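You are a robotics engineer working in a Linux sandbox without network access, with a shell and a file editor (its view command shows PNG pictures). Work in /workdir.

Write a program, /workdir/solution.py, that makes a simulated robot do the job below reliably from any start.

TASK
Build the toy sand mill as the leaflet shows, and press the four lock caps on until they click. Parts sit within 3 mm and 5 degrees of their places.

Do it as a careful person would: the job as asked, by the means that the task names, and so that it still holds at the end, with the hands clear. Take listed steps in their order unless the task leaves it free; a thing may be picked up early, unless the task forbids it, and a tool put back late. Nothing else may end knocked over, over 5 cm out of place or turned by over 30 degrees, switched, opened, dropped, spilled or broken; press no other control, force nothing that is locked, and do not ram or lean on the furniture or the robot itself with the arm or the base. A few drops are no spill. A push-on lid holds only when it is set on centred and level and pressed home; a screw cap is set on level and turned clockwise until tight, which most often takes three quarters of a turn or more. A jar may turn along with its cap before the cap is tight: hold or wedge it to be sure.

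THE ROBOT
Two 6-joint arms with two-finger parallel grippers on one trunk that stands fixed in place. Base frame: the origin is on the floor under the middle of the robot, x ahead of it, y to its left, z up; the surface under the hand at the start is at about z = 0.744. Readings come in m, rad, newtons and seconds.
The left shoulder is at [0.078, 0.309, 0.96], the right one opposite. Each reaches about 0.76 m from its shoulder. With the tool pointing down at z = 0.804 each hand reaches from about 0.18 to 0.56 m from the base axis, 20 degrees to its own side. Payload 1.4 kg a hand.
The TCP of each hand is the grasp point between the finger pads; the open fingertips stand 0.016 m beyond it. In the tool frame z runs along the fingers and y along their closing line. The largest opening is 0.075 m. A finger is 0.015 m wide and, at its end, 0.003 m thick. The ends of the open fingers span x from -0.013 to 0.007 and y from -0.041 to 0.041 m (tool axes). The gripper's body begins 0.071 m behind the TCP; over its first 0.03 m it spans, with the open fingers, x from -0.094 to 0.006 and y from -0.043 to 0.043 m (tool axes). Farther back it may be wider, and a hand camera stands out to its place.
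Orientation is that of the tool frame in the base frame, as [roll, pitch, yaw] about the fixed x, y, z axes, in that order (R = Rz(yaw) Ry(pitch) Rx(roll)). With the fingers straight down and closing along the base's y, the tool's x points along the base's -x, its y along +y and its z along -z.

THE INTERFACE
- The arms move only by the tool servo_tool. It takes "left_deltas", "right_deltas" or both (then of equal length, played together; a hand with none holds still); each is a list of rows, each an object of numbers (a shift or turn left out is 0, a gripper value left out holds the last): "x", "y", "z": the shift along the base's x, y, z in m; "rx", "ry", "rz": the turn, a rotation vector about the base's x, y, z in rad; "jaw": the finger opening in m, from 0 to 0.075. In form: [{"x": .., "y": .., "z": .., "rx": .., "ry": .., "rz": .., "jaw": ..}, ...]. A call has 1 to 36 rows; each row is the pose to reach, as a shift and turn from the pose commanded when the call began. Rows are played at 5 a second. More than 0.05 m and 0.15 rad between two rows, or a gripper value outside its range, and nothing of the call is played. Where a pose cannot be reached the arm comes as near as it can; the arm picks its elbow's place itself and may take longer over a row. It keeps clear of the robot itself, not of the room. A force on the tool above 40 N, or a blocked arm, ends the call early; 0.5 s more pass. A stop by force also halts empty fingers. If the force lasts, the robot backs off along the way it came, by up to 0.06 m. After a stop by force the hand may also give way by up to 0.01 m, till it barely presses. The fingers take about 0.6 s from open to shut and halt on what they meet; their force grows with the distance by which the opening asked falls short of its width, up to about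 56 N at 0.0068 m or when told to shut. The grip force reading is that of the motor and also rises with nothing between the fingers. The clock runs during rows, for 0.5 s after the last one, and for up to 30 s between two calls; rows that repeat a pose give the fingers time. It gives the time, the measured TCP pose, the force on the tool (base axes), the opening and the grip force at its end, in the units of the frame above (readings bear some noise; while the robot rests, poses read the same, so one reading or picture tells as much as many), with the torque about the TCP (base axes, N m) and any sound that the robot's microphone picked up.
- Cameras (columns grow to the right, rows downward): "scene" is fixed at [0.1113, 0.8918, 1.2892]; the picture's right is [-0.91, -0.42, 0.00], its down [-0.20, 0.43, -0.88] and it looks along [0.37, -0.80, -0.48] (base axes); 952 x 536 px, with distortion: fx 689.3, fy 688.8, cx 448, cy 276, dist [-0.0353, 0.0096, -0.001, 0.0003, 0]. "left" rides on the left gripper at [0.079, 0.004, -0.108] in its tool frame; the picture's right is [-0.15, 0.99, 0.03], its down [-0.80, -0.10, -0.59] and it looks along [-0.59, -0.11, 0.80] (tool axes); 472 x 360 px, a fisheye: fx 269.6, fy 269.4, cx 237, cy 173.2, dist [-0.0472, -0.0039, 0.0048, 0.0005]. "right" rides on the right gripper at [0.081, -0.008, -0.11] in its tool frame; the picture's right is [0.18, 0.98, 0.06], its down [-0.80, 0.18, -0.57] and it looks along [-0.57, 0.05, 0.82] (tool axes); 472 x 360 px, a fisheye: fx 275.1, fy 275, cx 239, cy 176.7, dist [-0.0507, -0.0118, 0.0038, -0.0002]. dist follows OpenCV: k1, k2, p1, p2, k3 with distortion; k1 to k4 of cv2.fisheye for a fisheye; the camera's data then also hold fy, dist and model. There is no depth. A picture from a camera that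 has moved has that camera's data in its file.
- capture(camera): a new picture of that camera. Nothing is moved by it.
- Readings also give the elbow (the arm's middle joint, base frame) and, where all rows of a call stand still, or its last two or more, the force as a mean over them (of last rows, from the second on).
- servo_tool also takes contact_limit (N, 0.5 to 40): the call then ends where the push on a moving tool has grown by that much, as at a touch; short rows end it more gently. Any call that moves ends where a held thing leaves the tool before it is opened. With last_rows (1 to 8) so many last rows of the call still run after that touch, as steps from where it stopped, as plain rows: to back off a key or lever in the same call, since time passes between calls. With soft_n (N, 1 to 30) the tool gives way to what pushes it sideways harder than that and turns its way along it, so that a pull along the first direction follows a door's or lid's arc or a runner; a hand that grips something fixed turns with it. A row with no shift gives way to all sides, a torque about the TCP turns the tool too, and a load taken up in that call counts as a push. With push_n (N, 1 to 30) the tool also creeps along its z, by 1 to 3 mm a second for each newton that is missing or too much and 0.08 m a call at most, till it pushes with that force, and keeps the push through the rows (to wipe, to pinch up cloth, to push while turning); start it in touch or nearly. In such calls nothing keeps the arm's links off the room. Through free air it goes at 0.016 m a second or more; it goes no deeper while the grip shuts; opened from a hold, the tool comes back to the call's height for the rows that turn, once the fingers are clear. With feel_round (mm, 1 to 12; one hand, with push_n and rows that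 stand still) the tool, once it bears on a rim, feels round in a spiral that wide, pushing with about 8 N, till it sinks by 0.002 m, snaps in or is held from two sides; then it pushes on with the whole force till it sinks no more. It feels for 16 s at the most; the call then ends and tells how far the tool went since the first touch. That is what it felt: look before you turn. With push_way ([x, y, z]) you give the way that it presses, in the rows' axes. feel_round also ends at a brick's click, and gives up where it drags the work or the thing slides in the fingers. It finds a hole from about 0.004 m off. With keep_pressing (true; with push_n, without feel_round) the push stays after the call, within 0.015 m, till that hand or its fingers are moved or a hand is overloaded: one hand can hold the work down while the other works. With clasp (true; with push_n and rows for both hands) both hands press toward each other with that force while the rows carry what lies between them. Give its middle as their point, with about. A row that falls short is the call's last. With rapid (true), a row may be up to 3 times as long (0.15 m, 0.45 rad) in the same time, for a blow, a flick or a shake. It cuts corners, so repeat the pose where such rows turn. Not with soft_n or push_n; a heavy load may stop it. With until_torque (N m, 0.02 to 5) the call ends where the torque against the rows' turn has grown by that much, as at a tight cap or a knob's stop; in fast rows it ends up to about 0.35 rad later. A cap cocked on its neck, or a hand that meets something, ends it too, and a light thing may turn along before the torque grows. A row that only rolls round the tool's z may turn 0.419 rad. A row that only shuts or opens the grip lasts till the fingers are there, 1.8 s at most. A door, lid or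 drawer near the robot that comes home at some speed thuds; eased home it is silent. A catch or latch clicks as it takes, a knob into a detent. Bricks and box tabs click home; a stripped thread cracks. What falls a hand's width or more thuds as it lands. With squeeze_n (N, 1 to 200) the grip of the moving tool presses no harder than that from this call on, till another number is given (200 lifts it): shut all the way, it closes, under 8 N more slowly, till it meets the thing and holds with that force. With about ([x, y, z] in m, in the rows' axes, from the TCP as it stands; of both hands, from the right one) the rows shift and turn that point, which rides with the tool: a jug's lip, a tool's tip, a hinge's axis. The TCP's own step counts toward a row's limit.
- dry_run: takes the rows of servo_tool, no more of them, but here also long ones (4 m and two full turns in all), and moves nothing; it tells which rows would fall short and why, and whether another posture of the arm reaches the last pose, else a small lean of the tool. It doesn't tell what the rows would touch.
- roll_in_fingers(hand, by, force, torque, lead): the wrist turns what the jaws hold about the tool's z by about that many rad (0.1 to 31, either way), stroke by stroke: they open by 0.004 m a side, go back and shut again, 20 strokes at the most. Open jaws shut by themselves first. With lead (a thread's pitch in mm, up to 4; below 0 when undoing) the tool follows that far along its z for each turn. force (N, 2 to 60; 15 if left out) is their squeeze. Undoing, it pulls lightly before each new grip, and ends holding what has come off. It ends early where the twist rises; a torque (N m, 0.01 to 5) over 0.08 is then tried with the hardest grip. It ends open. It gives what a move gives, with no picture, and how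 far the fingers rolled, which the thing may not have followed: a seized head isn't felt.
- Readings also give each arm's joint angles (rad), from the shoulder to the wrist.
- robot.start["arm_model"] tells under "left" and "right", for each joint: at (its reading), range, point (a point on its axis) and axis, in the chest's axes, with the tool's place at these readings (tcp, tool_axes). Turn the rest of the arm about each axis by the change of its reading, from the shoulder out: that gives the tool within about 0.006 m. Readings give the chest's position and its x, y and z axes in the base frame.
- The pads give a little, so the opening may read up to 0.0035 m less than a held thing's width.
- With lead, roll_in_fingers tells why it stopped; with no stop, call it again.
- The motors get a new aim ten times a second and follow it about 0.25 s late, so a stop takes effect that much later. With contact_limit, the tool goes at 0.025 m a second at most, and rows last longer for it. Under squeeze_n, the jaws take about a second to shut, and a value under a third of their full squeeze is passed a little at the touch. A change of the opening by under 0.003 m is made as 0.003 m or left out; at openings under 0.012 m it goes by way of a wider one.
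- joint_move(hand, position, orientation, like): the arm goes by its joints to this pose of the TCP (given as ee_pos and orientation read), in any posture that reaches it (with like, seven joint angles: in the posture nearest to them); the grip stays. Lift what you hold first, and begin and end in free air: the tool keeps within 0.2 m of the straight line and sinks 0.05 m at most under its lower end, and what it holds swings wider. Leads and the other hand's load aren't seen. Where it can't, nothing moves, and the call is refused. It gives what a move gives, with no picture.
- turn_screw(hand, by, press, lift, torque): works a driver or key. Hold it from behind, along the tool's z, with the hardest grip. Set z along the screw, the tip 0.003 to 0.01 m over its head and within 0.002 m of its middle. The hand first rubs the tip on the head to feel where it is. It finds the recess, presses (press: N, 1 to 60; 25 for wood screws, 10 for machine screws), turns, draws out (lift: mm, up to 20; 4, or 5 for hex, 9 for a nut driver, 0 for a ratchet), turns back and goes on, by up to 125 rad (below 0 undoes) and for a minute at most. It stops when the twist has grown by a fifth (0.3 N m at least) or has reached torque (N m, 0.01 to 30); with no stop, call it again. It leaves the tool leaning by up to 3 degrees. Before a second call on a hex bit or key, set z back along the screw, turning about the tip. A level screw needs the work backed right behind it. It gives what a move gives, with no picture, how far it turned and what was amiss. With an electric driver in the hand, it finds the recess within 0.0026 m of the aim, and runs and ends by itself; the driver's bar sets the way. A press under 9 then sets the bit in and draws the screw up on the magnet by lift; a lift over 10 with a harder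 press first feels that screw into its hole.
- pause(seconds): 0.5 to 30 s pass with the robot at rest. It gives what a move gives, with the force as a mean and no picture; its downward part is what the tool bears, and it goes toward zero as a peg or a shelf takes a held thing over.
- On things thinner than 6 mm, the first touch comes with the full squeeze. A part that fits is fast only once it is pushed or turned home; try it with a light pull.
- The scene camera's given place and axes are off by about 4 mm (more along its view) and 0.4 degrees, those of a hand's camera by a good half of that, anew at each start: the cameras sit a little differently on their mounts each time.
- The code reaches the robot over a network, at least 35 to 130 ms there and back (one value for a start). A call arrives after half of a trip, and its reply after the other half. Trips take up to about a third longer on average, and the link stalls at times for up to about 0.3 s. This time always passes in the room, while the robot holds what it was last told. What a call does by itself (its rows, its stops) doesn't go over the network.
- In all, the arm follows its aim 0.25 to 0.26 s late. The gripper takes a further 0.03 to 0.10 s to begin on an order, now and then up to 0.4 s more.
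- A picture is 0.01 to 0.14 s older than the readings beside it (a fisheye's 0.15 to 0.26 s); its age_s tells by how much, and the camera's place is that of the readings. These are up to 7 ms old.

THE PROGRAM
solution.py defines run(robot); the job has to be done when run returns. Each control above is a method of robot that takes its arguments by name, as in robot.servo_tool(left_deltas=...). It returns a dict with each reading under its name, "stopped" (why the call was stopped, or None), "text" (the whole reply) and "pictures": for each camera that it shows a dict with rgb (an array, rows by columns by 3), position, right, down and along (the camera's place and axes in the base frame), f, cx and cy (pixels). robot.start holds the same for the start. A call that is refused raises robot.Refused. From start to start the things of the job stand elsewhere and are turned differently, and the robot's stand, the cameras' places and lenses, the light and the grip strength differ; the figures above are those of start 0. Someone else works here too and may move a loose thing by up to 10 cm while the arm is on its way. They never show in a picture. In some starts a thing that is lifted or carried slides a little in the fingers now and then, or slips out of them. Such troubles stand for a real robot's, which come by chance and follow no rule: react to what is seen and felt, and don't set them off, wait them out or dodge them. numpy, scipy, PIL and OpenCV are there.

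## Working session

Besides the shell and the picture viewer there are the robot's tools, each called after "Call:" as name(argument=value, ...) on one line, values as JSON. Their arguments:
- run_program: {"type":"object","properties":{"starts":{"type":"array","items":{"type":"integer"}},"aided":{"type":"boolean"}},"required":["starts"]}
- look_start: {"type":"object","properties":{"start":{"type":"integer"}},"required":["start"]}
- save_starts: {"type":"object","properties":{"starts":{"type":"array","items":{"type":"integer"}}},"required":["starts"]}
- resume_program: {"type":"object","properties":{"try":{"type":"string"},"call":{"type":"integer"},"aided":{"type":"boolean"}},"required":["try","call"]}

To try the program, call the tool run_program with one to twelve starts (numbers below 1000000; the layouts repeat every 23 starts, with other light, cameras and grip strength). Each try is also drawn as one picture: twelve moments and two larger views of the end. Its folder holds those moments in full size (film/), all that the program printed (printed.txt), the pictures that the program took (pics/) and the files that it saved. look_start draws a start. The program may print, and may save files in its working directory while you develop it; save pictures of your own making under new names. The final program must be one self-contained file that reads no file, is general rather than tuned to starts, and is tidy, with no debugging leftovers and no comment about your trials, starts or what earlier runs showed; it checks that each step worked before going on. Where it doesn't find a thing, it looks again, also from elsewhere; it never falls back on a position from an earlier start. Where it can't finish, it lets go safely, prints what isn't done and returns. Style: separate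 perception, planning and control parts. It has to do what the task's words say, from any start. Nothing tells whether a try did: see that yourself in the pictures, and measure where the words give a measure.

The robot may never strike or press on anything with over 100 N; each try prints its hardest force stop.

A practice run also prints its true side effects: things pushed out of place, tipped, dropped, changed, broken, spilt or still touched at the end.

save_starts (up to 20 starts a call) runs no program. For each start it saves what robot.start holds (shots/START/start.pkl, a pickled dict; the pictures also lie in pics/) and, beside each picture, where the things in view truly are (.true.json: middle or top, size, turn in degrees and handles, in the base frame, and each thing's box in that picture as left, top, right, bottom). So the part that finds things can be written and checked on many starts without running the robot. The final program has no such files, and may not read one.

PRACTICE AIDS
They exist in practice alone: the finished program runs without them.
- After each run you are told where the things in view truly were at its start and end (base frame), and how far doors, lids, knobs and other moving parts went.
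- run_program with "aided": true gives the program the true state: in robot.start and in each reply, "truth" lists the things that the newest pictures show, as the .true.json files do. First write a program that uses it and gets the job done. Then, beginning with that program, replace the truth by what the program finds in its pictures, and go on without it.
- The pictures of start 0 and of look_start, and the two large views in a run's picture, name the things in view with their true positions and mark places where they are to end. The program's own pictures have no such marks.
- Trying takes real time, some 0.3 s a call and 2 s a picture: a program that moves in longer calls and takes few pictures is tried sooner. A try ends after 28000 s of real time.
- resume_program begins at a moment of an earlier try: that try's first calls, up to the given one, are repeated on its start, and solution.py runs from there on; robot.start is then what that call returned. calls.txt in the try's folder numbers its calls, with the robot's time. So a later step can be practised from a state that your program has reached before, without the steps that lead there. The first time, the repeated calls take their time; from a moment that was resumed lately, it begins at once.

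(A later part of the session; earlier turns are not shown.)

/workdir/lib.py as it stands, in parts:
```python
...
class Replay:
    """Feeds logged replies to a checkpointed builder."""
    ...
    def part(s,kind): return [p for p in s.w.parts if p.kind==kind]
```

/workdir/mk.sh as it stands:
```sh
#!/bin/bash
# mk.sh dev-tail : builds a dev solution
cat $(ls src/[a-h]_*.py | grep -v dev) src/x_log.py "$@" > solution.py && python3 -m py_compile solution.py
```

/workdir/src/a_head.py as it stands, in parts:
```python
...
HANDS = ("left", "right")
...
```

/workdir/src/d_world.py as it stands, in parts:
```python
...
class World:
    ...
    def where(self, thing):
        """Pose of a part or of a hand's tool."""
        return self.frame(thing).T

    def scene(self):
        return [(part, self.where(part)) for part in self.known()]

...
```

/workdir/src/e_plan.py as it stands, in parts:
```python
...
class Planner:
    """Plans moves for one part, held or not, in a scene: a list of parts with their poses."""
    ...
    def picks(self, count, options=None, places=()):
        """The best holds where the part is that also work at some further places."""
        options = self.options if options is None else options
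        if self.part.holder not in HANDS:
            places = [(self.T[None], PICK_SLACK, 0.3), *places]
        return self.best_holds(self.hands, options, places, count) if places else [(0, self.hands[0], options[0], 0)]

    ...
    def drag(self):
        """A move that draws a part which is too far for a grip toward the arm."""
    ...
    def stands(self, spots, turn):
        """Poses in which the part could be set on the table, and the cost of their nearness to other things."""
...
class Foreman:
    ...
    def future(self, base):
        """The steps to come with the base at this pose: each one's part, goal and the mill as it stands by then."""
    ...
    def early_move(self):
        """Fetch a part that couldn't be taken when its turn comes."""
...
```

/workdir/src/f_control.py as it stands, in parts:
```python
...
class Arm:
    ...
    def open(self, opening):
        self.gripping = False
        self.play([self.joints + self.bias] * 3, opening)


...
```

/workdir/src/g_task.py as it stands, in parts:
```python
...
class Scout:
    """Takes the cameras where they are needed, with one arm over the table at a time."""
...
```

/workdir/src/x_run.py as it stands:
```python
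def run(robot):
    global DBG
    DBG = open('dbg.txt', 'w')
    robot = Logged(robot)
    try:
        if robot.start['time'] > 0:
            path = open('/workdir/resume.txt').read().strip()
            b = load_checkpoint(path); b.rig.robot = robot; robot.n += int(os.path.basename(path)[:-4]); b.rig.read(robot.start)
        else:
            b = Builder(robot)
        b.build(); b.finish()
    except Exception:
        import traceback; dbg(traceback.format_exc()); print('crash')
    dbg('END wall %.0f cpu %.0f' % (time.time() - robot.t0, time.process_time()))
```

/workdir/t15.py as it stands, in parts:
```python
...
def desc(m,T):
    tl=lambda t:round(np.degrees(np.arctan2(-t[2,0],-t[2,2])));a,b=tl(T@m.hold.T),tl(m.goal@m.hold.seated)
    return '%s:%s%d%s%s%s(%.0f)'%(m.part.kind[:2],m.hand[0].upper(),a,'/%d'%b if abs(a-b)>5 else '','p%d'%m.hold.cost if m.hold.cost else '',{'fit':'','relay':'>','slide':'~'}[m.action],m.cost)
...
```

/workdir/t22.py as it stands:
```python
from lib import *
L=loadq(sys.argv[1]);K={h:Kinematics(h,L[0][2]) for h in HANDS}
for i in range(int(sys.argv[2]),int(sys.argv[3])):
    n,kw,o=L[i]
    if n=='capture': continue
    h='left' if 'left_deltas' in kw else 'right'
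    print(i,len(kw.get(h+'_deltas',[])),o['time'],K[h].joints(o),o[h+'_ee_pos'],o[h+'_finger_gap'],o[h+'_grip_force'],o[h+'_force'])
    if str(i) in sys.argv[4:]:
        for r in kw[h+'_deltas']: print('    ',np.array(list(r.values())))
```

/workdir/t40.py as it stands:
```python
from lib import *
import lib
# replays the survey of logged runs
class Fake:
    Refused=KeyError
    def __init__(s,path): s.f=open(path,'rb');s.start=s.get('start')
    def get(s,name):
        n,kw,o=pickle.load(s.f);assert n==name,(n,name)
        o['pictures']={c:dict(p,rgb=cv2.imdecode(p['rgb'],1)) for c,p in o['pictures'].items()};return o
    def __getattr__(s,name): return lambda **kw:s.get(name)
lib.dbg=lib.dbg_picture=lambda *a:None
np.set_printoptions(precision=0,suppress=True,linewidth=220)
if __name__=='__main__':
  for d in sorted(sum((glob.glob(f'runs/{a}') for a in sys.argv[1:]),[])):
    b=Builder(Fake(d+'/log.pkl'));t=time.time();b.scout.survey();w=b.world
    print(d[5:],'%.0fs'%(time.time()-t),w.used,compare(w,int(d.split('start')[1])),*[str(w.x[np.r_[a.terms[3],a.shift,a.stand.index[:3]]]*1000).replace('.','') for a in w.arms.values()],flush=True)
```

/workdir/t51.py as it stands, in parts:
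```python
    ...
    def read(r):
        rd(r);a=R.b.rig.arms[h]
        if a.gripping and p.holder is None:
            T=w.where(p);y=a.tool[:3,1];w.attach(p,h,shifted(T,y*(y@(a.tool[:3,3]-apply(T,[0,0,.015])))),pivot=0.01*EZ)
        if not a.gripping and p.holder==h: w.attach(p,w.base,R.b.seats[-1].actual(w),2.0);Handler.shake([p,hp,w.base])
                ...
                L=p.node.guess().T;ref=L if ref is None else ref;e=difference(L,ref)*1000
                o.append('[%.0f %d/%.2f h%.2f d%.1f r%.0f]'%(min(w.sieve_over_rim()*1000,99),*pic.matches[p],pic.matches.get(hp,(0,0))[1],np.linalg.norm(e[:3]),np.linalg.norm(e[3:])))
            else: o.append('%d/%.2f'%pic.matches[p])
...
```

View /workdir/v/a.jpg

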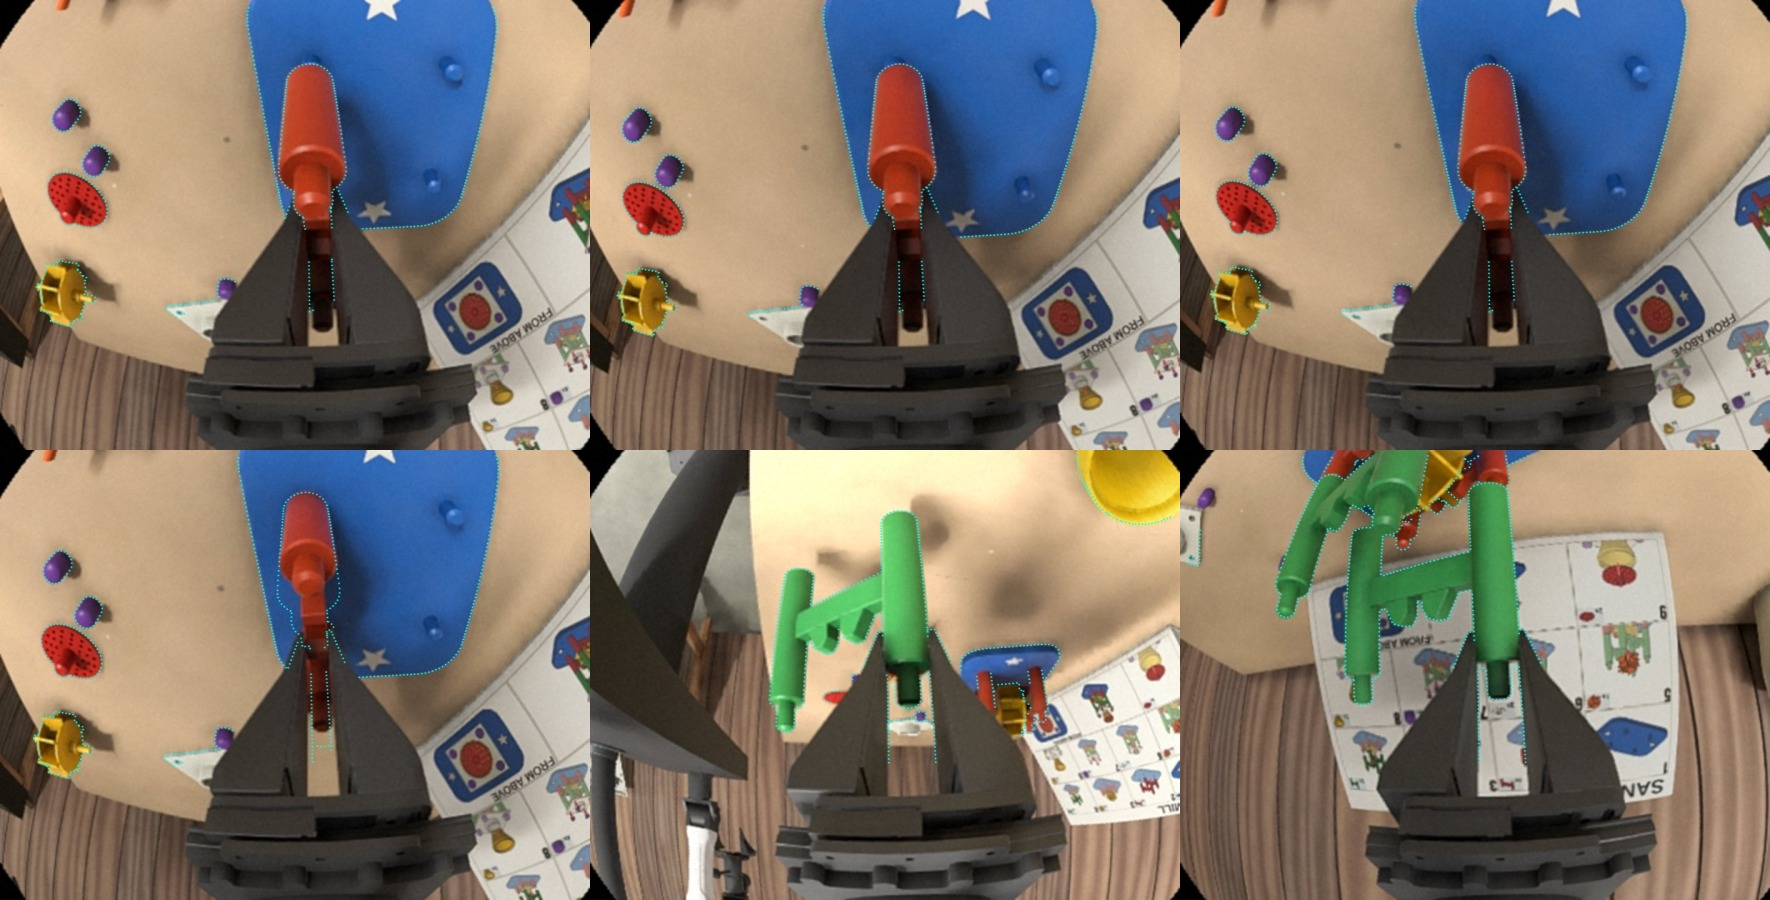

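```bash
cd /workdir && ./mk.sh src/x_dbg.py src/x_run.py && python3 t51.py 013_start23 2>&1 | tail -1; sed -i 's/min(w.sieve_over_rim()\*1000,99)/w.sieve_is_nested()/' t51.py; python3 t51.py 013_start23 013_start63; python3 t40.py 011_start21 009_start4 | cut -c1-120; rm -rf runs/00[3-8]_*/log.pkl; cat att.py
```

```text
AttributeError: 'World' object has no attribute 'sieve_over_rim'
013_start23 [0 77/1.00 h0.00 d0.0 r0] [0 76/1.00 h0.92 d0.3 r4] [1 73/1.00 h0.90 d0.3 r4] [1 73/1.00 h0.85 d0.3 r4] [1 61/1.00 h0.74 d0.3 r4] [1 52/1.00 h0.72 d0.3 r4] [1 53/1.00 h0.67 d0.3 r4] V187 87/1.00 V310 71/1.00 V316 24/1.00
013_start63 [0 73/0.98 h1.00 d0.0 r0] [0 74/0.99 h0.85 d0.3 r7] [1 72/1.00 h0.82 d0.3 r7] [1 72/1.00 h0.88 d0.4 r7] [1 62/1.00 h0.87 d0.4 r7] V-35 86/1.00 V-36 59/1.00 V-70 16/1.00
009_start4 12s 220 missing [] dz -0.8 ds -0.0048 gauge 3.5mm 1.0037 worst 0.8 mm (cap) yaw 0.6 [ 2 -3  4 -5 -0  0 -0] [1
import glob,sys,re
for d in sorted(glob.glob(f'/workdir/runs/{sys.argv[1]}*')):
    out=[];n=0
    for l in open(d+'/dbg.txt'):
        if l.startswith('MOVE'):
            w=l.split();out.append([w[1][:2]+w[2][0].upper()+w[4]+{'fit':'','relay':'>','slide':'~'}[w[7]],0,''])
        elif l.startswith('   in ['): out[-1][1]+=1
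        elif l.startswith('SETBACK') and out: out[-1][2]+='!'
        elif 'ABSENT' in l: out[-1][2]+='A'
        elif 'thud' in l: out[-1][2]+='T'
        elif l.startswith(('DONE','NOT DONE','END','Traceback')): out.append([l.strip(),0,''])
    print(d.split('start')[1],' '.join(a+(':%d'%b if b>1 else '')+c for a,b,c in out))Traceback (most recent call last):
  File "/workdir/t40.py", line 15, in <module>
    b=Builder(Fake(d+'/log.pkl'));t=time.time();b.scout.survey();w=b.world
                                                ~~~~~~~~~~~~~~^^
  File "/workdir/src/g_task.py", line 56, in survey
    pictures += [self.snap_from(hand, lookout) for hand in HANDS for lookout in lookouts]
                 ~~~~~~~~~~~~~~^^^^^^^^^^^^^^^
  File "/workdir/src/g_task.py", line 42, in snap_from
    self.go(hand, lookout)
    ~~~~~~~^^^^^^^^^^^^^^^
  File "/workdir/src/g_task.py", line 28, in go
    arm.travel_to(arm.kin.inverse(self.lookout(hand, *lookout)), WIDEST)
    ~~~~~~~~~~~~~^^^^^^^^^^^^^^^^^^^^^^^^^^^^^^^^^^^^^^^^^^^^^^^^^^^^^^^
  File "/workdir/src/f_control.py", line 81, in travel_to
    self.follow(first + path[1:-1] + [q + share * (path[-2] - q) for share in (0.45, 0.15, 0)], jaw)
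    ~~~~~~~~~~~^^^^^^^^^^^^^^^^^^^^^^^^^^^^^^^^^^^^^^^^^^^^^^^^^^^^^^^^^^^^^^^^^^^^^^^^^^^^^^^^^^^^^
  File "/workdir/src/f_control.py", line 69, in follow
    self.play(aims[:-1] + [aims[-1] + self.stuck * (self.stuck * way > 0)] * 2, jaw)
    ~~~~~~~~~^^^^^^^^^^^^^^^^^^^^^^^^^^^^^^^^^^^^^^^^^^^^^^^^^^^^^^^^^^^^^^^^^^^^^^^
  File "/workdir/src/f_control.py", line 54, in play
    reply = self.rig.robot.servo_tool(**{self.hand + "_deltas": rows}, **options)
  File "/workdir/t40.py", line 10, in <lambda>
    def __getattr__(s,name): return lambda **kw:s.get(name)
                                                ~~~~~^^^^^^
  File "/workdir/t40.py", line 8, in get
    n,kw,o=pickle.load(s.f);assert n==name,(n,name)
                                   ^^^^^^^
AssertionError: ('capture', 'servo_tool')
```

```bash
cd /workdir && python3 - <<'E'
s=open('t40.py').read()
s=s.replace("    def __init__(s,path): s.f=","    PARKED=Scout.PARKED\n    def __init__(s,path): Scout.PARKED=(-1.45,.2,.15,.27) if path[5:8]<='013' else s.PARKED;s.f=")
open('t40.py','w').write(s)
E
python3 t40.py 011_start21 | cut -c1-120
```

```text
011_start21 9s 220 missing [] dz -2.9 ds 0.0038 gauge 0.7mm 0.9979 worst 0.7 mm (cap) yaw 0.9 [ 1 -1  0 -2  0  0  0] [-2
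```

Call:
run_program(starts=[34,57,23,44,38,27,28,30], aided=true)

```text
start 34: the program ran to its end; ended at 563 s after 207 calls; force stops 0; side effects: none; picture: runs/014_start34/film.png
truly, at the start (base frame, m): mill base middle [0.573, -0.35, 0.747], turned 10.0 degrees; short side frame middle [0.703, -0.172, 0.769], turned 57.0 degrees; short side frame middle [0.816, -0.24, 0.769], turned -115.0 degrees; big paddle wheel middle [0.743, -0.038, 0.769], turned -169.0 degrees; tall side frame middle [0.482, -0.071, 0.784], turned -1.0 degrees; tall side frame middle [0.657, -0.144, 0.784], turned 53.0 degrees; small paddle wheel middle [0.407, -0.724, 0.76], turned 29.0 degrees; top deck middle [0.465, -0.519, 0.745], turned 108.0 degrees; sand hopper middle [0.35, -0.355, 0.762], turned -115.0 degrees; hopper sieve middle [0.297, -0.49, 0.746], turned -14.0 degrees; lock cap middle [0.469, -0.174, 0.743], turned 92.0 degrees; lock cap middle [0.374, -0.633, 0.743], turned 107.0 degrees; lock cap middle [0.326, -0.201, 0.743], turned 1.0 degrees; lock cap middle [0.416, -0.303, 0.743], turned -138.0 degrees
truly, at the end (base frame, m): mill base middle [0.573, -0.35, 0.747], turned 10.0 degrees; short side frame middle [0.567, -0.316, 0.781], turned 10.0 degrees; short side frame middle [0.579, -0.384, 0.781], turned -170.0 degrees; big paddle wheel middle [0.743, -0.038, 0.769], turned -169.0 degrees; tall side frame middle [0.482, -0.071, 0.784], turned -1.0 degrees; tall side frame middle [0.657, -0.144, 0.784], turned 53.0 degrees; small paddle wheel middle [0.407, -0.724, 0.76], turned 29.0 degrees; top deck middle [0.465, -0.519, 0.745], turned 108.0 degrees; sand hopper middle [0.35, -0.355, 0.762], turned -115.0 degrees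; hopper sieve middle [0.297, -0.49, 0.746], turned -14.0 degrees; lock cap middle [0.469, -0.174, 0.743], turned 92.0 degrees; lock cap middle [0.374, -0.633, 0.743], turned 107.0 degrees; lock cap middle [0.326, -0.201, 0.743], turned 1.0 degrees; lock cap middle [0.416, -0.303, 0.743], turned -138.0 degrees
Setback: no way is seen to fit a big paddle wheel
Setback: no way is seen to fit a big paddle wheel
Setback: no way is seen to fit a big paddle wheel
Setback: no way is seen to fit a big paddle wheel
Setback: no way is seen to fit a big paddle wheel
Setback: no way is seen to fit a big paddle wheel
Setback: no way is seen to fit a big paddle wheel
Setback: no way is seen to fit a big paddle wheel
Setback: no way is seen to fit a big paddle wheel
Setback: no way is seen to fit a big paddle wheel
Not fitted: big paddle wheel, tall side frame, tall side frame, small paddle wheel, top deck, lock cap, lock cap, lock cap, lock cap, sand hopper, hopper sieve

start 57: the program ran to its end; ended at 956 s after 481 calls; force stops 0; side effects: mill cap2 on the floor; picture: runs/014_start57/film.png
truly, at the start (base frame, m): mill base middle [0.573, -0.35, 0.747], turned 10.0 degrees; short side frame middle [0.704, -0.172, 0.769], turned 57.0 degrees; short side frame middle [0.816, -0.24, 0.769], turned -115.0 degrees; big paddle wheel middle [0.743, -0.038, 0.769], turned -169.0 degrees; tall side frame middle [0.482, -0.071, 0.784], turned -1.0 degrees; tall side frame middle [0.657, -0.143, 0.784], turned 53.0 degrees; small paddle wheel middle [0.407, -0.723, 0.76], turned 30.0 degrees; top deck middle [0.465, -0.519, 0.745], turned 108.0 degrees; sand hopper middle [0.35, -0.355, 0.762], turned -115.0 degrees; hopper sieve middle [0.297, -0.49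, 0.746], turned -14.0 degrees; lock cap middle [0.469, -0.173, 0.743], turned 92.0 degrees; lock cap middle [0.374, -0.633, 0.743], turned 107.0 degrees; lock cap middle [0.326, -0.201, 0.743], turned 1.0 degrees; lock cap middle [0.417, -0.303, 0.743], turned -138.0 degrees
truly, at the end (base frame, m): mill base middle [0.572, -0.35, 0.747], turned 10.0 degrees; short side frame middle [0.566, -0.316, 0.781], turned 10.0 degrees; short side frame middle [0.578, -0.384, 0.781], turned -170.0 degrees; big paddle wheel middle [0.573, -0.35, 0.788], turned -170.0 degrees; tall side frame middle [0.578, -0.384, 0.851], turned 10.0 degrees; tall side frame middle [0.566, -0.316, 0.851], turned 10.0 degrees; small paddle wheel middle [0.573, -0.35, 0.854], turned 9.0 degrees; top deck middle [0.572, -0.35, 0.896], turned -170.0 degrees; sand hopper middle [0.35, -0.355, 0.762], turned -115.0 degrees; hopper sieve middle [0.297, -0.49, 0.746], turned -14.0 degrees; lock cap middle [0.604, -0.31, 0.899], turned 82.0 degrees; lock cap middle [0.616, -0.378, 0.899], turned 140.0 degrees; lock cap middle [0.54, -0.391, 0.899], turned -140.0 degrees
Setback: stopped in row 9 (right hand): the held thing left the tool; the commanded pose is now the measured one
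Setback: no way is seen to fit a lock cap
Setback: no way is seen to fit a lock cap
Setback: no way is seen to fit a lock cap
Setback: no way is seen to fit a lock cap
Setback: no way is seen to fit a lock cap
Setback: no way is seen to fit a lock cap
Setback: no way is seen to fit a lock cap
Setback: no way is seen to fit a lock cap
Setback: no way is seen to fit a lock cap
Not fitted: lock cap, sand hopper, hopper sieve

start 23: the program ran to its end; ended at 816 s after 439 calls; force stops 0; side effects: none; picture: runs/014_start23/film.png
truly, at the start (base frame, m): mill base middle [0.445, 0.115, 0.756], turned 86.0 degrees; short side frame middle [0.636, 0.216, 0.778], turned -39.0 degrees; short side frame middle [0.557, 0.429, 0.778], turned -177.0 degrees; big paddle wheel middle [0.702, -0.279, 0.778], turned 176.0 degrees; tall side frame middle [0.481, 0.292, 0.793], turned -94.0 degrees; tall side frame middle [0.552, 0.32, 0.793], turned -105.0 degrees; small paddle wheel middle [0.325, 0.208, 0.769], turned 13.0 degrees; top deck middle [0.515, -0.144, 0.755], turned -50.0 degrees; sand hopper middle [0.347, 0.348, 0.771], turned 26.0 degrees; hopper sieve middle [0.485, -0.26, 0.755], turned -42.0 degrees; lock cap middle [0.365, -0.206, 0.752], turned 38.0 degrees; lock cap middle [0.385, -0.132, 0.752], turned -153.0 degrees; lock cap middle [0.603, -0.322, 0.752], turned 87.0 degrees; lock cap middle [0.347, 0.054, 0.752], turned 90.0 degrees
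truly, at the end (base frame, m): mill base middle [0.444, 0.116, 0.756], turned 86.0 degrees; short side frame middle [0.478, 0.113, 0.79], turned -95.0 degrees; short side frame middle [0.409, 0.118, 0.79], turned 86.0 degrees; big paddle wheel middle [0.444, 0.116, 0.796], turned -94.0 degrees; tall side frame middle [0.478, 0.113, 0.86], turned 85.0 degrees; tall side frame middle [0.41, 0.118, 0.86], turned 86.0 degrees; small paddle wheel middle [0.444, 0.115, 0.862], turned -94.0 degrees; top deck middle [0.444, 0.116, 0.904], turned -94.0 degrees; sand hopper middle [0.444, 0.116, 0.927], turned -47.0 degrees; hopper sieve middle [0.443, 0.116, 0.958], turned 26.0 degrees; lock cap middle [0.475, 0.075, 0.907], turned 6.0 degrees; lock cap middle [0.407, 0.08, 0.907], turned -163.0 degrees; lock cap middle [0.412, 0.156, 0.907], turned 136.0 degrees; lock cap middle [0.481, 0.151, 0.907], turned 26.0 degrees
The sand mill is built, and all four caps clicked.

start 44: the program ran to its end; ended at 823 s after 470 calls; force stops 0; side effects: none; picture: runs/014_start44/film.png
truly, at the start (base frame, m): mill base middle [0.422, 0.058, 0.761], turned -135.0 degrees; short side frame middle [0.397, 0.236, 0.782], turned 46.0 degrees; short side frame middle [0.614, 0.414, 0.782], turned 159.0 degrees; big paddle wheel middle [0.397, 0.396, 0.782], turned -123.0 degrees; tall side frame middle [0.331, 0.267, 0.796], turned -114.0 degrees; tall side frame middle [0.483, 0.227, 0.796], turned -92.0 degrees; small paddle wheel middle [0.544, -0.313, 0.773], turned -89.0 degrees; top deck middle [0.624, 0.077, 0.759], turned -86.0 degrees; sand hopper middle [0.578, -0.062, 0.775], turned -44.0 degrees; hopper sieve middle [0.413, -0.11, 0.76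], turned 176.0 degrees; lock cap middle [0.372, -0.319, 0.756], turned -173.0 degrees; lock cap middle [0.496, -0.238, 0.756], turned 164.0 degrees; lock cap middle [0.373, -0.199, 0.756], turned -46.0 degrees; lock cap middle [0.264, -0.286, 0.756], turned -155.0 degrees
truly, at the end (base frame, m): mill base middle [0.423, 0.058, 0.761], turned -135.0 degrees; short side frame middle [0.399, 0.081, 0.793], turned 45.0 degrees; short side frame middle [0.446, 0.034, 0.793], turned -135.0 degrees; big paddle wheel middle [0.423, 0.059, 0.799], turned -135.0 degrees; tall side frame middle [0.446, 0.034, 0.861], turned -135.0 degrees; tall side frame middle [0.399, 0.081, 0.861], turned 45.0 degrees; small paddle wheel middle [0.422, 0.057, 0.863], turned 45.0 degrees; top deck middle [0.422, 0.057, 0.903], turned -135.0 degrees; sand hopper middle [0.423, 0.057, 0.926], turned -28.0 degrees; hopper sieve middle [0.423, 0.057, 0.956], turned -175.0 degrees; lock cap middle [0.42, 0.008, 0.907], turned -89.0 degrees; lock cap middle [0.373, 0.055, 0.907], turned -166.0 degrees; lock cap middle [0.472, 0.06, 0.907], turned -36.0 degrees; lock cap middle [0.425, 0.107, 0.907], turned -119.0 degrees
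Setback: the sand hopper doesn't seem to sit right
The sand mill is built, and all four caps clicked.

start 38: the program ran to its end; ended at 834 s after 462 calls; force stops 0; side effects: none; picture: runs/014_start38/film.png
truly, at the start (base frame, m): mill base middle [0.488, 0.048, 0.746], turned 157.0 degrees; short side frame middle [0.709, 0.363, 0.768], turned -28.0 degrees; short side frame middle [0.626, 0.188, 0.768], turned -98.0 degrees; big paddle wheel middle [0.549, 0.356, 0.768], turned 54.0 degrees; tall side frame middle [0.492, 0.249, 0.783], turned -95.0 degrees; tall side frame middle [0.755, 0.263, 0.783], turned 150.0 degrees; small paddle wheel middle [0.369, -0.197, 0.759], turned -108.0 degrees; top deck middle [0.559, -0.164, 0.745], turned 122.0 degrees; sand hopper middle [0.723, -0.388, 0.761], turned -144.0 degrees; hopper sieve middle [0.488, -0.367, 0.745], turned 38.0 degrees; lock cap middle [0.693, -0.299, 0.742], turned 155.0 degrees; lock cap middle [0.461, 0.174, 0.742], turned -131.0 degrees; lock cap middle [0.68, 0.072, 0.742], turned 60.0 degrees; lock cap middle [0.397, -0.034, 0.742], turned 118.0 degrees
truly, at the end (base frame, m): mill base middle [0.49, 0.048, 0.746], turned 157.0 degrees; short side frame middle [0.503, 0.079, 0.78], turned -23.0 degrees; short side frame middle [0.476, 0.016, 0.78], turned 157.0 degrees; big paddle wheel middle [0.49, 0.048, 0.786], turned -24.0 degrees; tall side frame middle [0.476, 0.017, 0.849], turned -23.0 degrees; tall side frame middle [0.503, 0.079, 0.849], turned 157.0 degrees; small paddle wheel middle [0.489, 0.05, 0.851], turned -23.0 degrees; top deck middle [0.489, 0.048, 0.892], turned 157.0 degrees; sand hopper middle [0.49, 0.049, 0.915],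 turned -89.0 degrees; hopper sieve middle [0.489, 0.048, 0.947], turned 104.0 degrees; lock cap middle [0.468, 0.095, 0.896], turned 179.0 degrees; lock cap middle [0.537, 0.064, 0.896], turned -44.0 degrees; lock cap middle [0.511, 0.002, 0.896], turned 52.0 degrees; lock cap middle [0.441, 0.032, 0.896], turned 141.0 degrees
Setback: the lock cap isn't where it was
The sand mill is built, and all four caps clicked.

start 27: the program ran to its end; ended at 667 s after 390 calls; force stops 0; side effects: none; picture: runs/014_start27/film.png
truly, at the start (base frame, m): mill base middle [0.535, 0.224, 0.762], turned -175.0 degrees; short side frame middle [0.531, 0.437, 0.784], turned -56.0 degrees; short side frame middle [0.281, 0.247, 0.784], turned -21.0 degrees; big paddle wheel middle [0.232, 0.501, 0.784], turned -25.0 degrees; tall side frame middle [0.452, 0.602, 0.798], turned 90.0 degrees; tall side frame middle [0.315, 0.463, 0.798], turned -58.0 degrees; small paddle wheel middle [0.42, 0.488, 0.775], turned -66.0 degrees; top deck middle [0.616, -0.013, 0.76], turned 137.0 degrees; sand hopper middle [0.266, -0.141, 0.776], turned -131.0 degrees; hopper sieve middle [0.398, 0.013, 0.761], turned -65.0 degrees; lock cap middle [0.435, -0.272, 0.758], turned -35.0 degrees; lock cap middle [0.358, 0.175, 0.758], turned 102.0 degrees; lock cap middle [0.279, -0.031, 0.758], turned 144.0 degrees; lock cap middle [0.346, 0.112, 0.758], turned 16.0 degrees
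truly, at the end (base frame, m): mill base middle [0.534, 0.224, 0.762], turned -175.0 degrees; short side frame middle [0.531, 0.258, 0.795], turned 5.0 degrees; short side frame middle [0.537, 0.19, 0.795], turned 5.0 degrees; big paddle wheel middle [0.535, 0.224, 0.802], turned 5.0 degrees; tall side frame middle [0.531, 0.258, 0.865], turned 5.0 degrees; tall side frame middle [0.537, 0.19, 0.865], turned 5.0 degrees; small paddle wheel middle [0.534, 0.224, 0.867], turned -175.0 degrees; top deck middle [0.534, 0.224, 0.908], turned -175.0 degrees; sand hopper middle [0.534, 0.224, 0.931], turned -67.0 degrees; hopper sieve middle [0.533, 0.224, 0.962], turned -31.0 degrees; lock cap middle [0.569, 0.261, 0.912], turned 67.0 degrees; lock cap middle [0.493, 0.254, 0.912], turned 137.0 degrees; lock cap middle [0.575, 0.193, 0.912], turned -168.0 degrees; lock cap middle [0.499, 0.187, 0.912], turned 74.0 degrees
The sand mill is built, and all four caps clicked.

start 28: the program ran to its end; ended at 1260 s after 744 calls; force stops 1, the hardest at 40 N; side effects: none; picture: runs/014_start28/film.png
truly, at the start (base frame, m): mill base middle [0.541, 0.117, 0.744], turned 89.0 degrees; short side frame middle [0.661, 0.148, 0.767], turned -107.0 degrees; short side frame middle [0.432, 0.454, 0.767], turned -158.0 degrees; big paddle wheel middle [0.341, -0.261, 0.766], turned -145.0 degrees; tall side frame middle [0.549, 0.328, 0.781], turned -113.0 degrees; tall side frame middle [0.593, 0.322, 0.781], turned -103.0 degrees; small paddle wheel middle [0.453, -0.292, 0.757], turned 50.0 degrees; top deck middle [0.343, 0.009, 0.742], turned -2.0 degrees; sand hopper middle [0.347, 0.349, 0.759], turned 25.0 degrees; hopper sieve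 middle [0.49, -0.137, 0.743], turned 171.0 degrees; lock cap middle [0.354, -0.183, 0.739], turned -3.0 degrees; lock cap middle [0.669, -0.158, 0.739], turned 148.0 degrees; lock cap middle [0.377, -0.098, 0.739], turned 43.0 degrees; lock cap middle [0.605, -0.166, 0.739], turned 77.0 degrees
truly, at the end (base frame, m): mill base middle [0.517, 0.132, 0.744], turned 113.0 degrees; short side frame middle [0.484, 0.118, 0.778], turned -67.0 degrees; short side frame middle [0.55, 0.146, 0.778], turned -67.0 degrees; big paddle wheel middle [0.518, 0.132, 0.785], turned 113.0 degrees; tall side frame middle [0.484, 0.118, 0.85], turned -67.0 degrees; tall side frame middle [0.55, 0.146, 0.85], turned -67.0 degrees; small paddle wheel middle [0.518, 0.132, 0.853], turned -67.0 degrees; top deck middle [0.517, 0.133, 0.896], turned 113.0 degrees; sand hopper middle [0.517, 0.133, 0.92], turned 59.0 degrees; hopper sieve middle [0.517, 0.134, 0.952], turned -165.0 degrees; lock cap middle [0.534, 0.182, 0.9], turned 11.0 degrees; lock cap middle [0.5, 0.082, 0.9], turned 130.0 degrees; lock cap middle [0.469, 0.155, 0.9], turned 98.0 degrees; lock cap middle [0.565, 0.11, 0.9], turned 146.0 degrees
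Setback: stopped in row 12 (left hand): the held thing left the tool; the commanded pose is now the measured one
Setback: the big paddle wheel isn't where it was
Setback: the lock cap or its seat has shifted
Setback: stopped in row 2 (right hand): the force on the tool passed its limit at 40 N (the readings are from after the stop); the commanded pose is now the measured one
Setback: the lock cap or its seat has shifted
Setback: the fingers don't get to the lock cap
The sand mill is built, and all four caps clicked.

start 30: the program ran to its end; ended at 613 s after 353 calls; force stops 0; side effects: none; picture: runs/014_start30/film.png
truly, at the start (base frame, m): mill base middle [0.444, 0.314, 0.759], turned 161.0 degrees; short side frame middle [0.273, 0.261, 0.78], turned 122.0 degrees; short side frame middle [0.292, 0.773, 0.78], turned 163.0 degrees; big paddle wheel middle [0.411, 0.675, 0.78], turned -86.0 degrees; tall side frame middle [0.427, 0.547, 0.794], turned -88.0 degrees; tall side frame middle [0.536, 0.519, 0.794], turned -84.0 degrees; small paddle wheel middle [0.293, 0.499, 0.771], turned -139.0 degrees; top deck middle [0.579, 0.14, 0.757], turned -123.0 degrees; sand hopper middle [0.504, -0.026, 0.773], turned 154.0 degrees; hopper sieve middle [0.357, -0.174, 0.758], turned 83.0 degrees; lock cap middle [0.296, 0.158, 0.754], turned -130.0 degrees; lock cap middle [0.426, -0.054, 0.754], turned -96.0 degrees; lock cap middle [0.616, 0.015, 0.754], turned -8.0 degrees; lock cap middle [0.313, 0.057, 0.754], turned 99.0 degrees
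truly, at the end (base frame, m): mill base middle [0.444, 0.314, 0.759], turned 161.0 degrees; short side frame middle [0.434, 0.282, 0.791], turned 161.0 degrees; short side frame middle [0.455, 0.346, 0.791], turned 161.0 degrees; big paddle wheel middle [0.445, 0.314, 0.797], turned 161.0 degrees; tall side frame middle [0.434, 0.282, 0.859], turned 161.0 degrees; tall side frame middle [0.455, 0.346, 0.859], turned 161.0 degrees; small paddle wheel middle [0.445, 0.314, 0.862], turned 161.0 degrees; top deck middle [0.444, 0.314, 0.902], turned -19.0 degrees; sand hopper middle [0.444, 0.314, 0.924], turned -139.0 degrees; hopper sieve middle [0.444, 0.314, 0.955], turned 139.0 degrees; lock cap middle [0.49, 0.334, 0.906], turned -92.0 degrees; lock cap middle [0.42, 0.358, 0.906], turned -78.0 degrees; lock cap middle [0.469, 0.27, 0.906], turned -2.0 degrees; lock cap middle [0.398, 0.294, 0.906], turned 138.0 degrees
The sand mill is built, and all four caps clicked.
```

```bash
cd /workdir && python3 att.py 014 && grep -E "^MOVE|missing|examined" runs/014_start34/dbg.txt | sed 's/  */ /g' | cut -c1-150 | head -8; grep -E "^MOVE|missing|examined|!!" runs/014_start57/dbg.txt | sed 's/  */ /g' | cut -c1-150 | head -26; ls runs/014_start34/ck
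```

```text
23 shL20 shL20 biR38 taL20 taL20 smL10 deR38 caL20 caL30 caL38 caR38 hoL20 siR38 siL20 DONE [] [] END wall 947 cpu 53
27 shL20 shL10 biL10 taL20 taL20 smL20 deL45 caL20 caL30 caL20 caR20> caL30 hoL30 siL30 DONE [] [] END wall 753 cpu 56
28 baL20~ shL20T! shL38 shL50> shL20 biR20>! biR20> biL20 taL20:2 taL30 smR20> smL20:2 deL20 caL20 caL30 caR50! caR53>! caL30! caL32:4 caR38! caR45 hoL30:2 siL38 DONE [] [] END wall 1541 cpu 103
30 shL10 shL30 biL20 taL20 taL20 smL20 deL20 caL20 caL20 caL10 caL38 hoL20 siL30 DONE [] [] END wall 693 cpu 41
34 shR50> shR20 shR72> shR38> shR30!!!!!!!!!! NOT DONE ['big paddle wheel', 'tall side frame', 'tall side frame', 'small paddle wheel', 'top deck', 'lock cap', 'lock cap', 'lock cap', 'lock cap', 'sand hopper', 'hopper sieve'] [] END wall 432 cpu 57
38 shL30 shL38> shL20 biL20 taL20 taL50> taL20 smL38> smL20 deR30 caL20 caL30! caL38 caR38 caL50 hoR50 siR38 DONE [] [] END wall 901 cpu 63
44 shL20 shL30 biL10:3 taL20 taL20:3 smR20 deL38 caR20 caL30 caR20 caL38 hoR30! siL20 DONE [] [] END wall 1115 cpu 50
57 taR38> shR45> shR30 shR72> shR30 biR64> biR20 taR20 taR20 smR45> smR20 deR30 caR30 caR38 caR20 caR20T!!!!!!!!!! NOT DONE ['lock cap', 'sand hopper', 'hopper sieve'] [] END wall 879 cpu 80
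missing [] scale 1.0107
MOVE short right tilt 50 width 19 relay cost 4.9 [ 707.7 -173.9 736.1] -> [ 560. -140. 736.1] call 24 wall 77 cpu 17
MOVE short right tilt 20 width 10 fit cost 0.1 [ 556.4 -140.4 737. ] -> [ 570.8 -317.5 748.5] call 42 wall 114 cpu 20
MOVE short right tilt 72 width 10 relay cost 12.9 [ 818.9 -239.8 737.6] -> [ 560. -140. 737.6] call 69 wall 155 cpu 23
MOVE short right tilt 38 width 10 relay cost 9.0 [ 560.1 -140. 737.9] -> [ 680. -230. 737.9] call 85 wall 177 cpu 25
MOVE short right tilt 30 width 19 fit cost 3.0 [ 680.2 -232.2 738.1] -> [ 582.5 -384.6 749.4] call 102 wall 205 cpu 27
 examined big [744.7 -38.9 772.1] True [744.8 -38.6 772.2] 1.0
 examined big [744.8 -38.6 772.2] True [744.7 -38.8 772.2] 1.0
missing [] scale 1.0063
MOVE tall right tilt 38 width 19 relay cost 4.6 [ 661.4 -142.6 736.8] -> [ 410. -230. 736.9] call 24 wall 69 cpu 13
MOVE short right tilt 45 width 19 relay cost 4.2 [ 707.5 -171. 737.6] -> [ 620. -140. 737.5] call 39 wall 102 cpu 16
MOVE short right tilt 30 width 10 fit cost 0.4 [ 618.6 -139.4 737.9] -> [ 572.2 -314.4 749.2] call 54 wall 127 cpu 19
MOVE short right tilt 72 width 10 relay cost 13.3 [ 819.6 -237.7 738.1] -> [ 590. -140. 738.1] call 78 wall 163 cpu 21
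MOVE short right tilt 30 width 10 fit cost 0.5 [ 589.7 -138.8 738.4] -> [ 583.6 -382. 749.8] call 92 wall 183 cpu 22
MOVE big right tilt 64 width 32 relay cost 7.6 [746.2 -36.9 772.4] -> [ 590. -170. 772.8] call 120 wall 227 cpu 25
MOVE big right tilt 20 width 32 fit cost 1.1 [ 587.9 -167. 773.4] -> [ 577.8 -347.4 791.5] call 135 wall 253 cpu 26
MOVE tall right tilt 20 width 9 fit cost 0.1 [ 410.1 -230. 739.3] -> [ 571.7 -313.4 806.3] call 172 wall 314 cpu 28
MOVE tall right tilt 20 width 9 fit cost 0.4 [486. -70.6 739.2] -> [ 583.7 -380.6 806.2] call 194 wall 353 cpu 31
MOVE small right tilt 45 width 8 relay cost 7.3 [ 415.4 -717.7 763.5] -> [ 560. -110. 764.3] call 220 wall 401 cpu 33
MOVE small right tilt 20 width 32 fit cost 1.6 [ 559.1 -106.9 763.9] -> [ 577.1 -346.7 857.2] call 238 wall 427 cpu 34
MOVE deck right tilt 30 width 47 fit cost 0.5 [ 471.5 -515.2 739.4] -> [ 576.6 -346.6 888.1] call 264 wall 471 cpu 35
MOVE cap right tilt 30 width 18 fit cost 0.7 [ 473.9 -172.2 739.4] -> [ 608.1 -306.1 894.6] call 289 wall 515 cpu 38
 !! 311 ['heard: snap']
MOVE cap right tilt 38 width 18 fit cost 1.8 [ 382.5 -627.8 739.3] -> [ 620.7 -373.8 894.8] call 315 wall 567 cpu 40
 !! 338 ['heard: snap']
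MOVE cap right tilt 20 width 18 fit cost 0.8 [ 422.8 -300.9 739.4] -> [ 545.9 -387.3 895. ] call 342 wall 627 cpu 42
 !! 364 ['heard: snap']
MOVE cap right tilt 20 width 18 fit cost 1.1 [ 332.6 -200.2 739.4] -> [ 533.4 -319.7 894.7] call 368 wall 679 cpu 44
 !! 380 ['heard: thud, thud', 'stopped in row 9 (right hand): the held thing left the tool; the commanded pose is now the measured one']
 examined cap [ 331.3 -198.6 739.4] False [ 331.3 -198.6 739.4] 1.0
 examined cap [ 331.3 -198.6 739.2] False [ 331.3 -198.6 739.2] 1.0
0.pkl
102.pkl
125.pkl
134.pkl
143.pkl
152.pkl
161.pkl
170.pkl
179.pkl
188.pkl
197.pkl
206.pkl
24.pkl
42.pkl
69.pkl
85.pkl
```

```bash
cd /workdir && python3 t22.py 014_start57 374 382 380 | cut -c1-170 | head -34; cat > t52.py <<'E'
from lib import *
from t15 import desc
R=Replay(sys.argv[1],int(sys.argv[2]));w=R.w;F=R.b.foreman
p=R.part(sys.argv[3])[0];steps=list(F.future(w.where(w.base)))
for h in HANDS: print(h,w.x[w.arms[h].shift])
al=Planner(w,p,steps[0][2]);print('alone',[(round(c,1),h,hd.width) for c,h,hd,_ in al.picks(2)],al.drag())
print('scene',[(round(c,1),h,hd.width) for c,h,hd,_ in Planner(w,p,w.scene()).picks(2)])
f=F.fetch
def ff(part,steps,spots,depth):
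    m=f(part,steps,spots,depth);print('fetch',part.kind,w.where(part)[:2,3],len(spots),depth,len(Planner(w,part,w.scene()).stands(spots,np.eye(3))[0])//18,m and desc(m,w.where(m.part)));return m
F.fetch=ff;print(F.early_move() is None)
E
python3 t52.py 014_start34 24 big; python3 t52.py 014_start34 125 big
```

```text
374 4 662.0 [0.4058 0.3543 2.412  0.2126 0.2677 1.3122] [0.3238, -0.1898, 0.7574] 0.0378 0.0 [-0.6, -0.7, 0.1]
375 4 663.4 [0.4055 0.362  2.4114 0.2111 0.2684 1.2984] [0.3226, -0.1907, 0.7554] 0.0378 0.0 [-2.0, -0.5, 0.3]
376 5 665.0 [0.4047 0.3591 2.4121 0.212  0.2678 1.299 ] [0.3227, -0.1908, 0.7561] 0.0171 59.6 [0.6, 0.2, 0.0]
377 7 667.0 [0.3993 0.2486 2.3836 0.3456 0.2621 1.2943] [0.3234, -0.1911, 0.787] 0.0171 58.9 [-0.4, 1.1, -1.8]
380 31 670.2 [ 0.3991 -0.0076  2.1579  0.8206  0.2627  1.2925] [0.3241, -0.1911, 0.8959] 0.0 45.4 [0.3, 0.0, -1.1]
     [-0.0007 -0.0008 -0.0019 -0.0053 -0.0043 -0.0061]
     [ 0.0007 -0.0001  0.0029 -0.0031 -0.009  -0.0062]
     [ 0.0007 -0.0001  0.009  -0.0031 -0.0091 -0.0062]
     [ 0.0002 -0.0003  0.0202 -0.003  -0.0092 -0.0062]
     [-0.0003 -0.0005  0.0404 -0.003  -0.0094 -0.0062]
     [-0.0008 -0.0008  0.0607 -0.0029 -0.0096 -0.0062]
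     [-0.0014 -0.001   0.0809 -0.0028 -0.0098 -0.0062]
     [-0.002  -0.0013  0.1011 -0.0027 -0.0099 -0.0062]
     [-0.0027 -0.0015  0.1213 -0.0027 -0.01   -0.0062]
     [-0.0033 -0.0018  0.1414 -0.0027 -0.0101 -0.0062]
     [-0.004  -0.0021  0.1615 -0.0026 -0.0102 -0.0062]
     [-0.0047 -0.0024  0.1815 -0.0026 -0.0102 -0.0062]
     [-0.0054 -0.0027  0.2015 -0.0026 -0.0102 -0.0062]
     [ 0.012  -0.0045  0.1963 -0.0052  0.0292  0.0219]
     [ 0.0295 -0.0087  0.1994 -0.0043  0.0296  0.0398]
     [ 0.0469 -0.0142  0.2018 -0.0038  0.0291  0.0578]
     [ 0.0643 -0.0209  0.2034 -0.0039  0.028   0.076 ]
     [ 0.0815 -0.0289  0.2043 -0.0046  0.0262  0.0942]
     [ 0.0984 -0.0381  0.2044 -0.006   0.0237  0.1126]
     [ 0.1148 -0.0485  0.2038 -0.008   0.0206  0.131 ]
     [ 0.1308 -0.0601  0.2024 -0.0109  0.017   0.1494]
     [ 0.1461 -0.0729  0.2004 -0.0145  0.0129  0.1679]
     [ 0.1607 -0.0868  0.1976 -0.0189  0.0084  0.1864]
     [ 0.1745 -0.1018  0.1943 -0.0242  0.0034  0.205 ]
     [ 0.1873 -0.1178  0.1902 -0.0305 -0.0018  0.2235]
     [ 0.1992 -0.1347  0.1856 -0.0377 -0.0073  0.242 ]
     [ 0.1996 -0.1348  0.1837 -0.0481 -0.0641  0.2409]
     [ 0.2    -0.1348  0.1727 -0.0481 -0.0641  0.2409]
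     [ 0.2    -0.1348  0.1666 -0.0481 -0.064   0.2409]
left [ 0. -0.  0.]
right [ 0. -0. -0.]
alone [(np.float64(2.4), 'right', np.float64(0.03264403597484173)), (np.float64(3.2), 'right', np.float64(0.03264403597484173))] None
scene []
fetch tall [ 0.7 -0.1] 199 1 0 None
fetch big [ 0.7 -0. ] 274 2 12 None
True
left [ 0. -0.  0.]
right [ 0.  0. -0.]
alone [(np.float64(2.4), 'right', np.float64(0.03243077013099581)), (np.float64(2.5), 'right', np.float64(0.03243077013099581))] None
scene []
True
```

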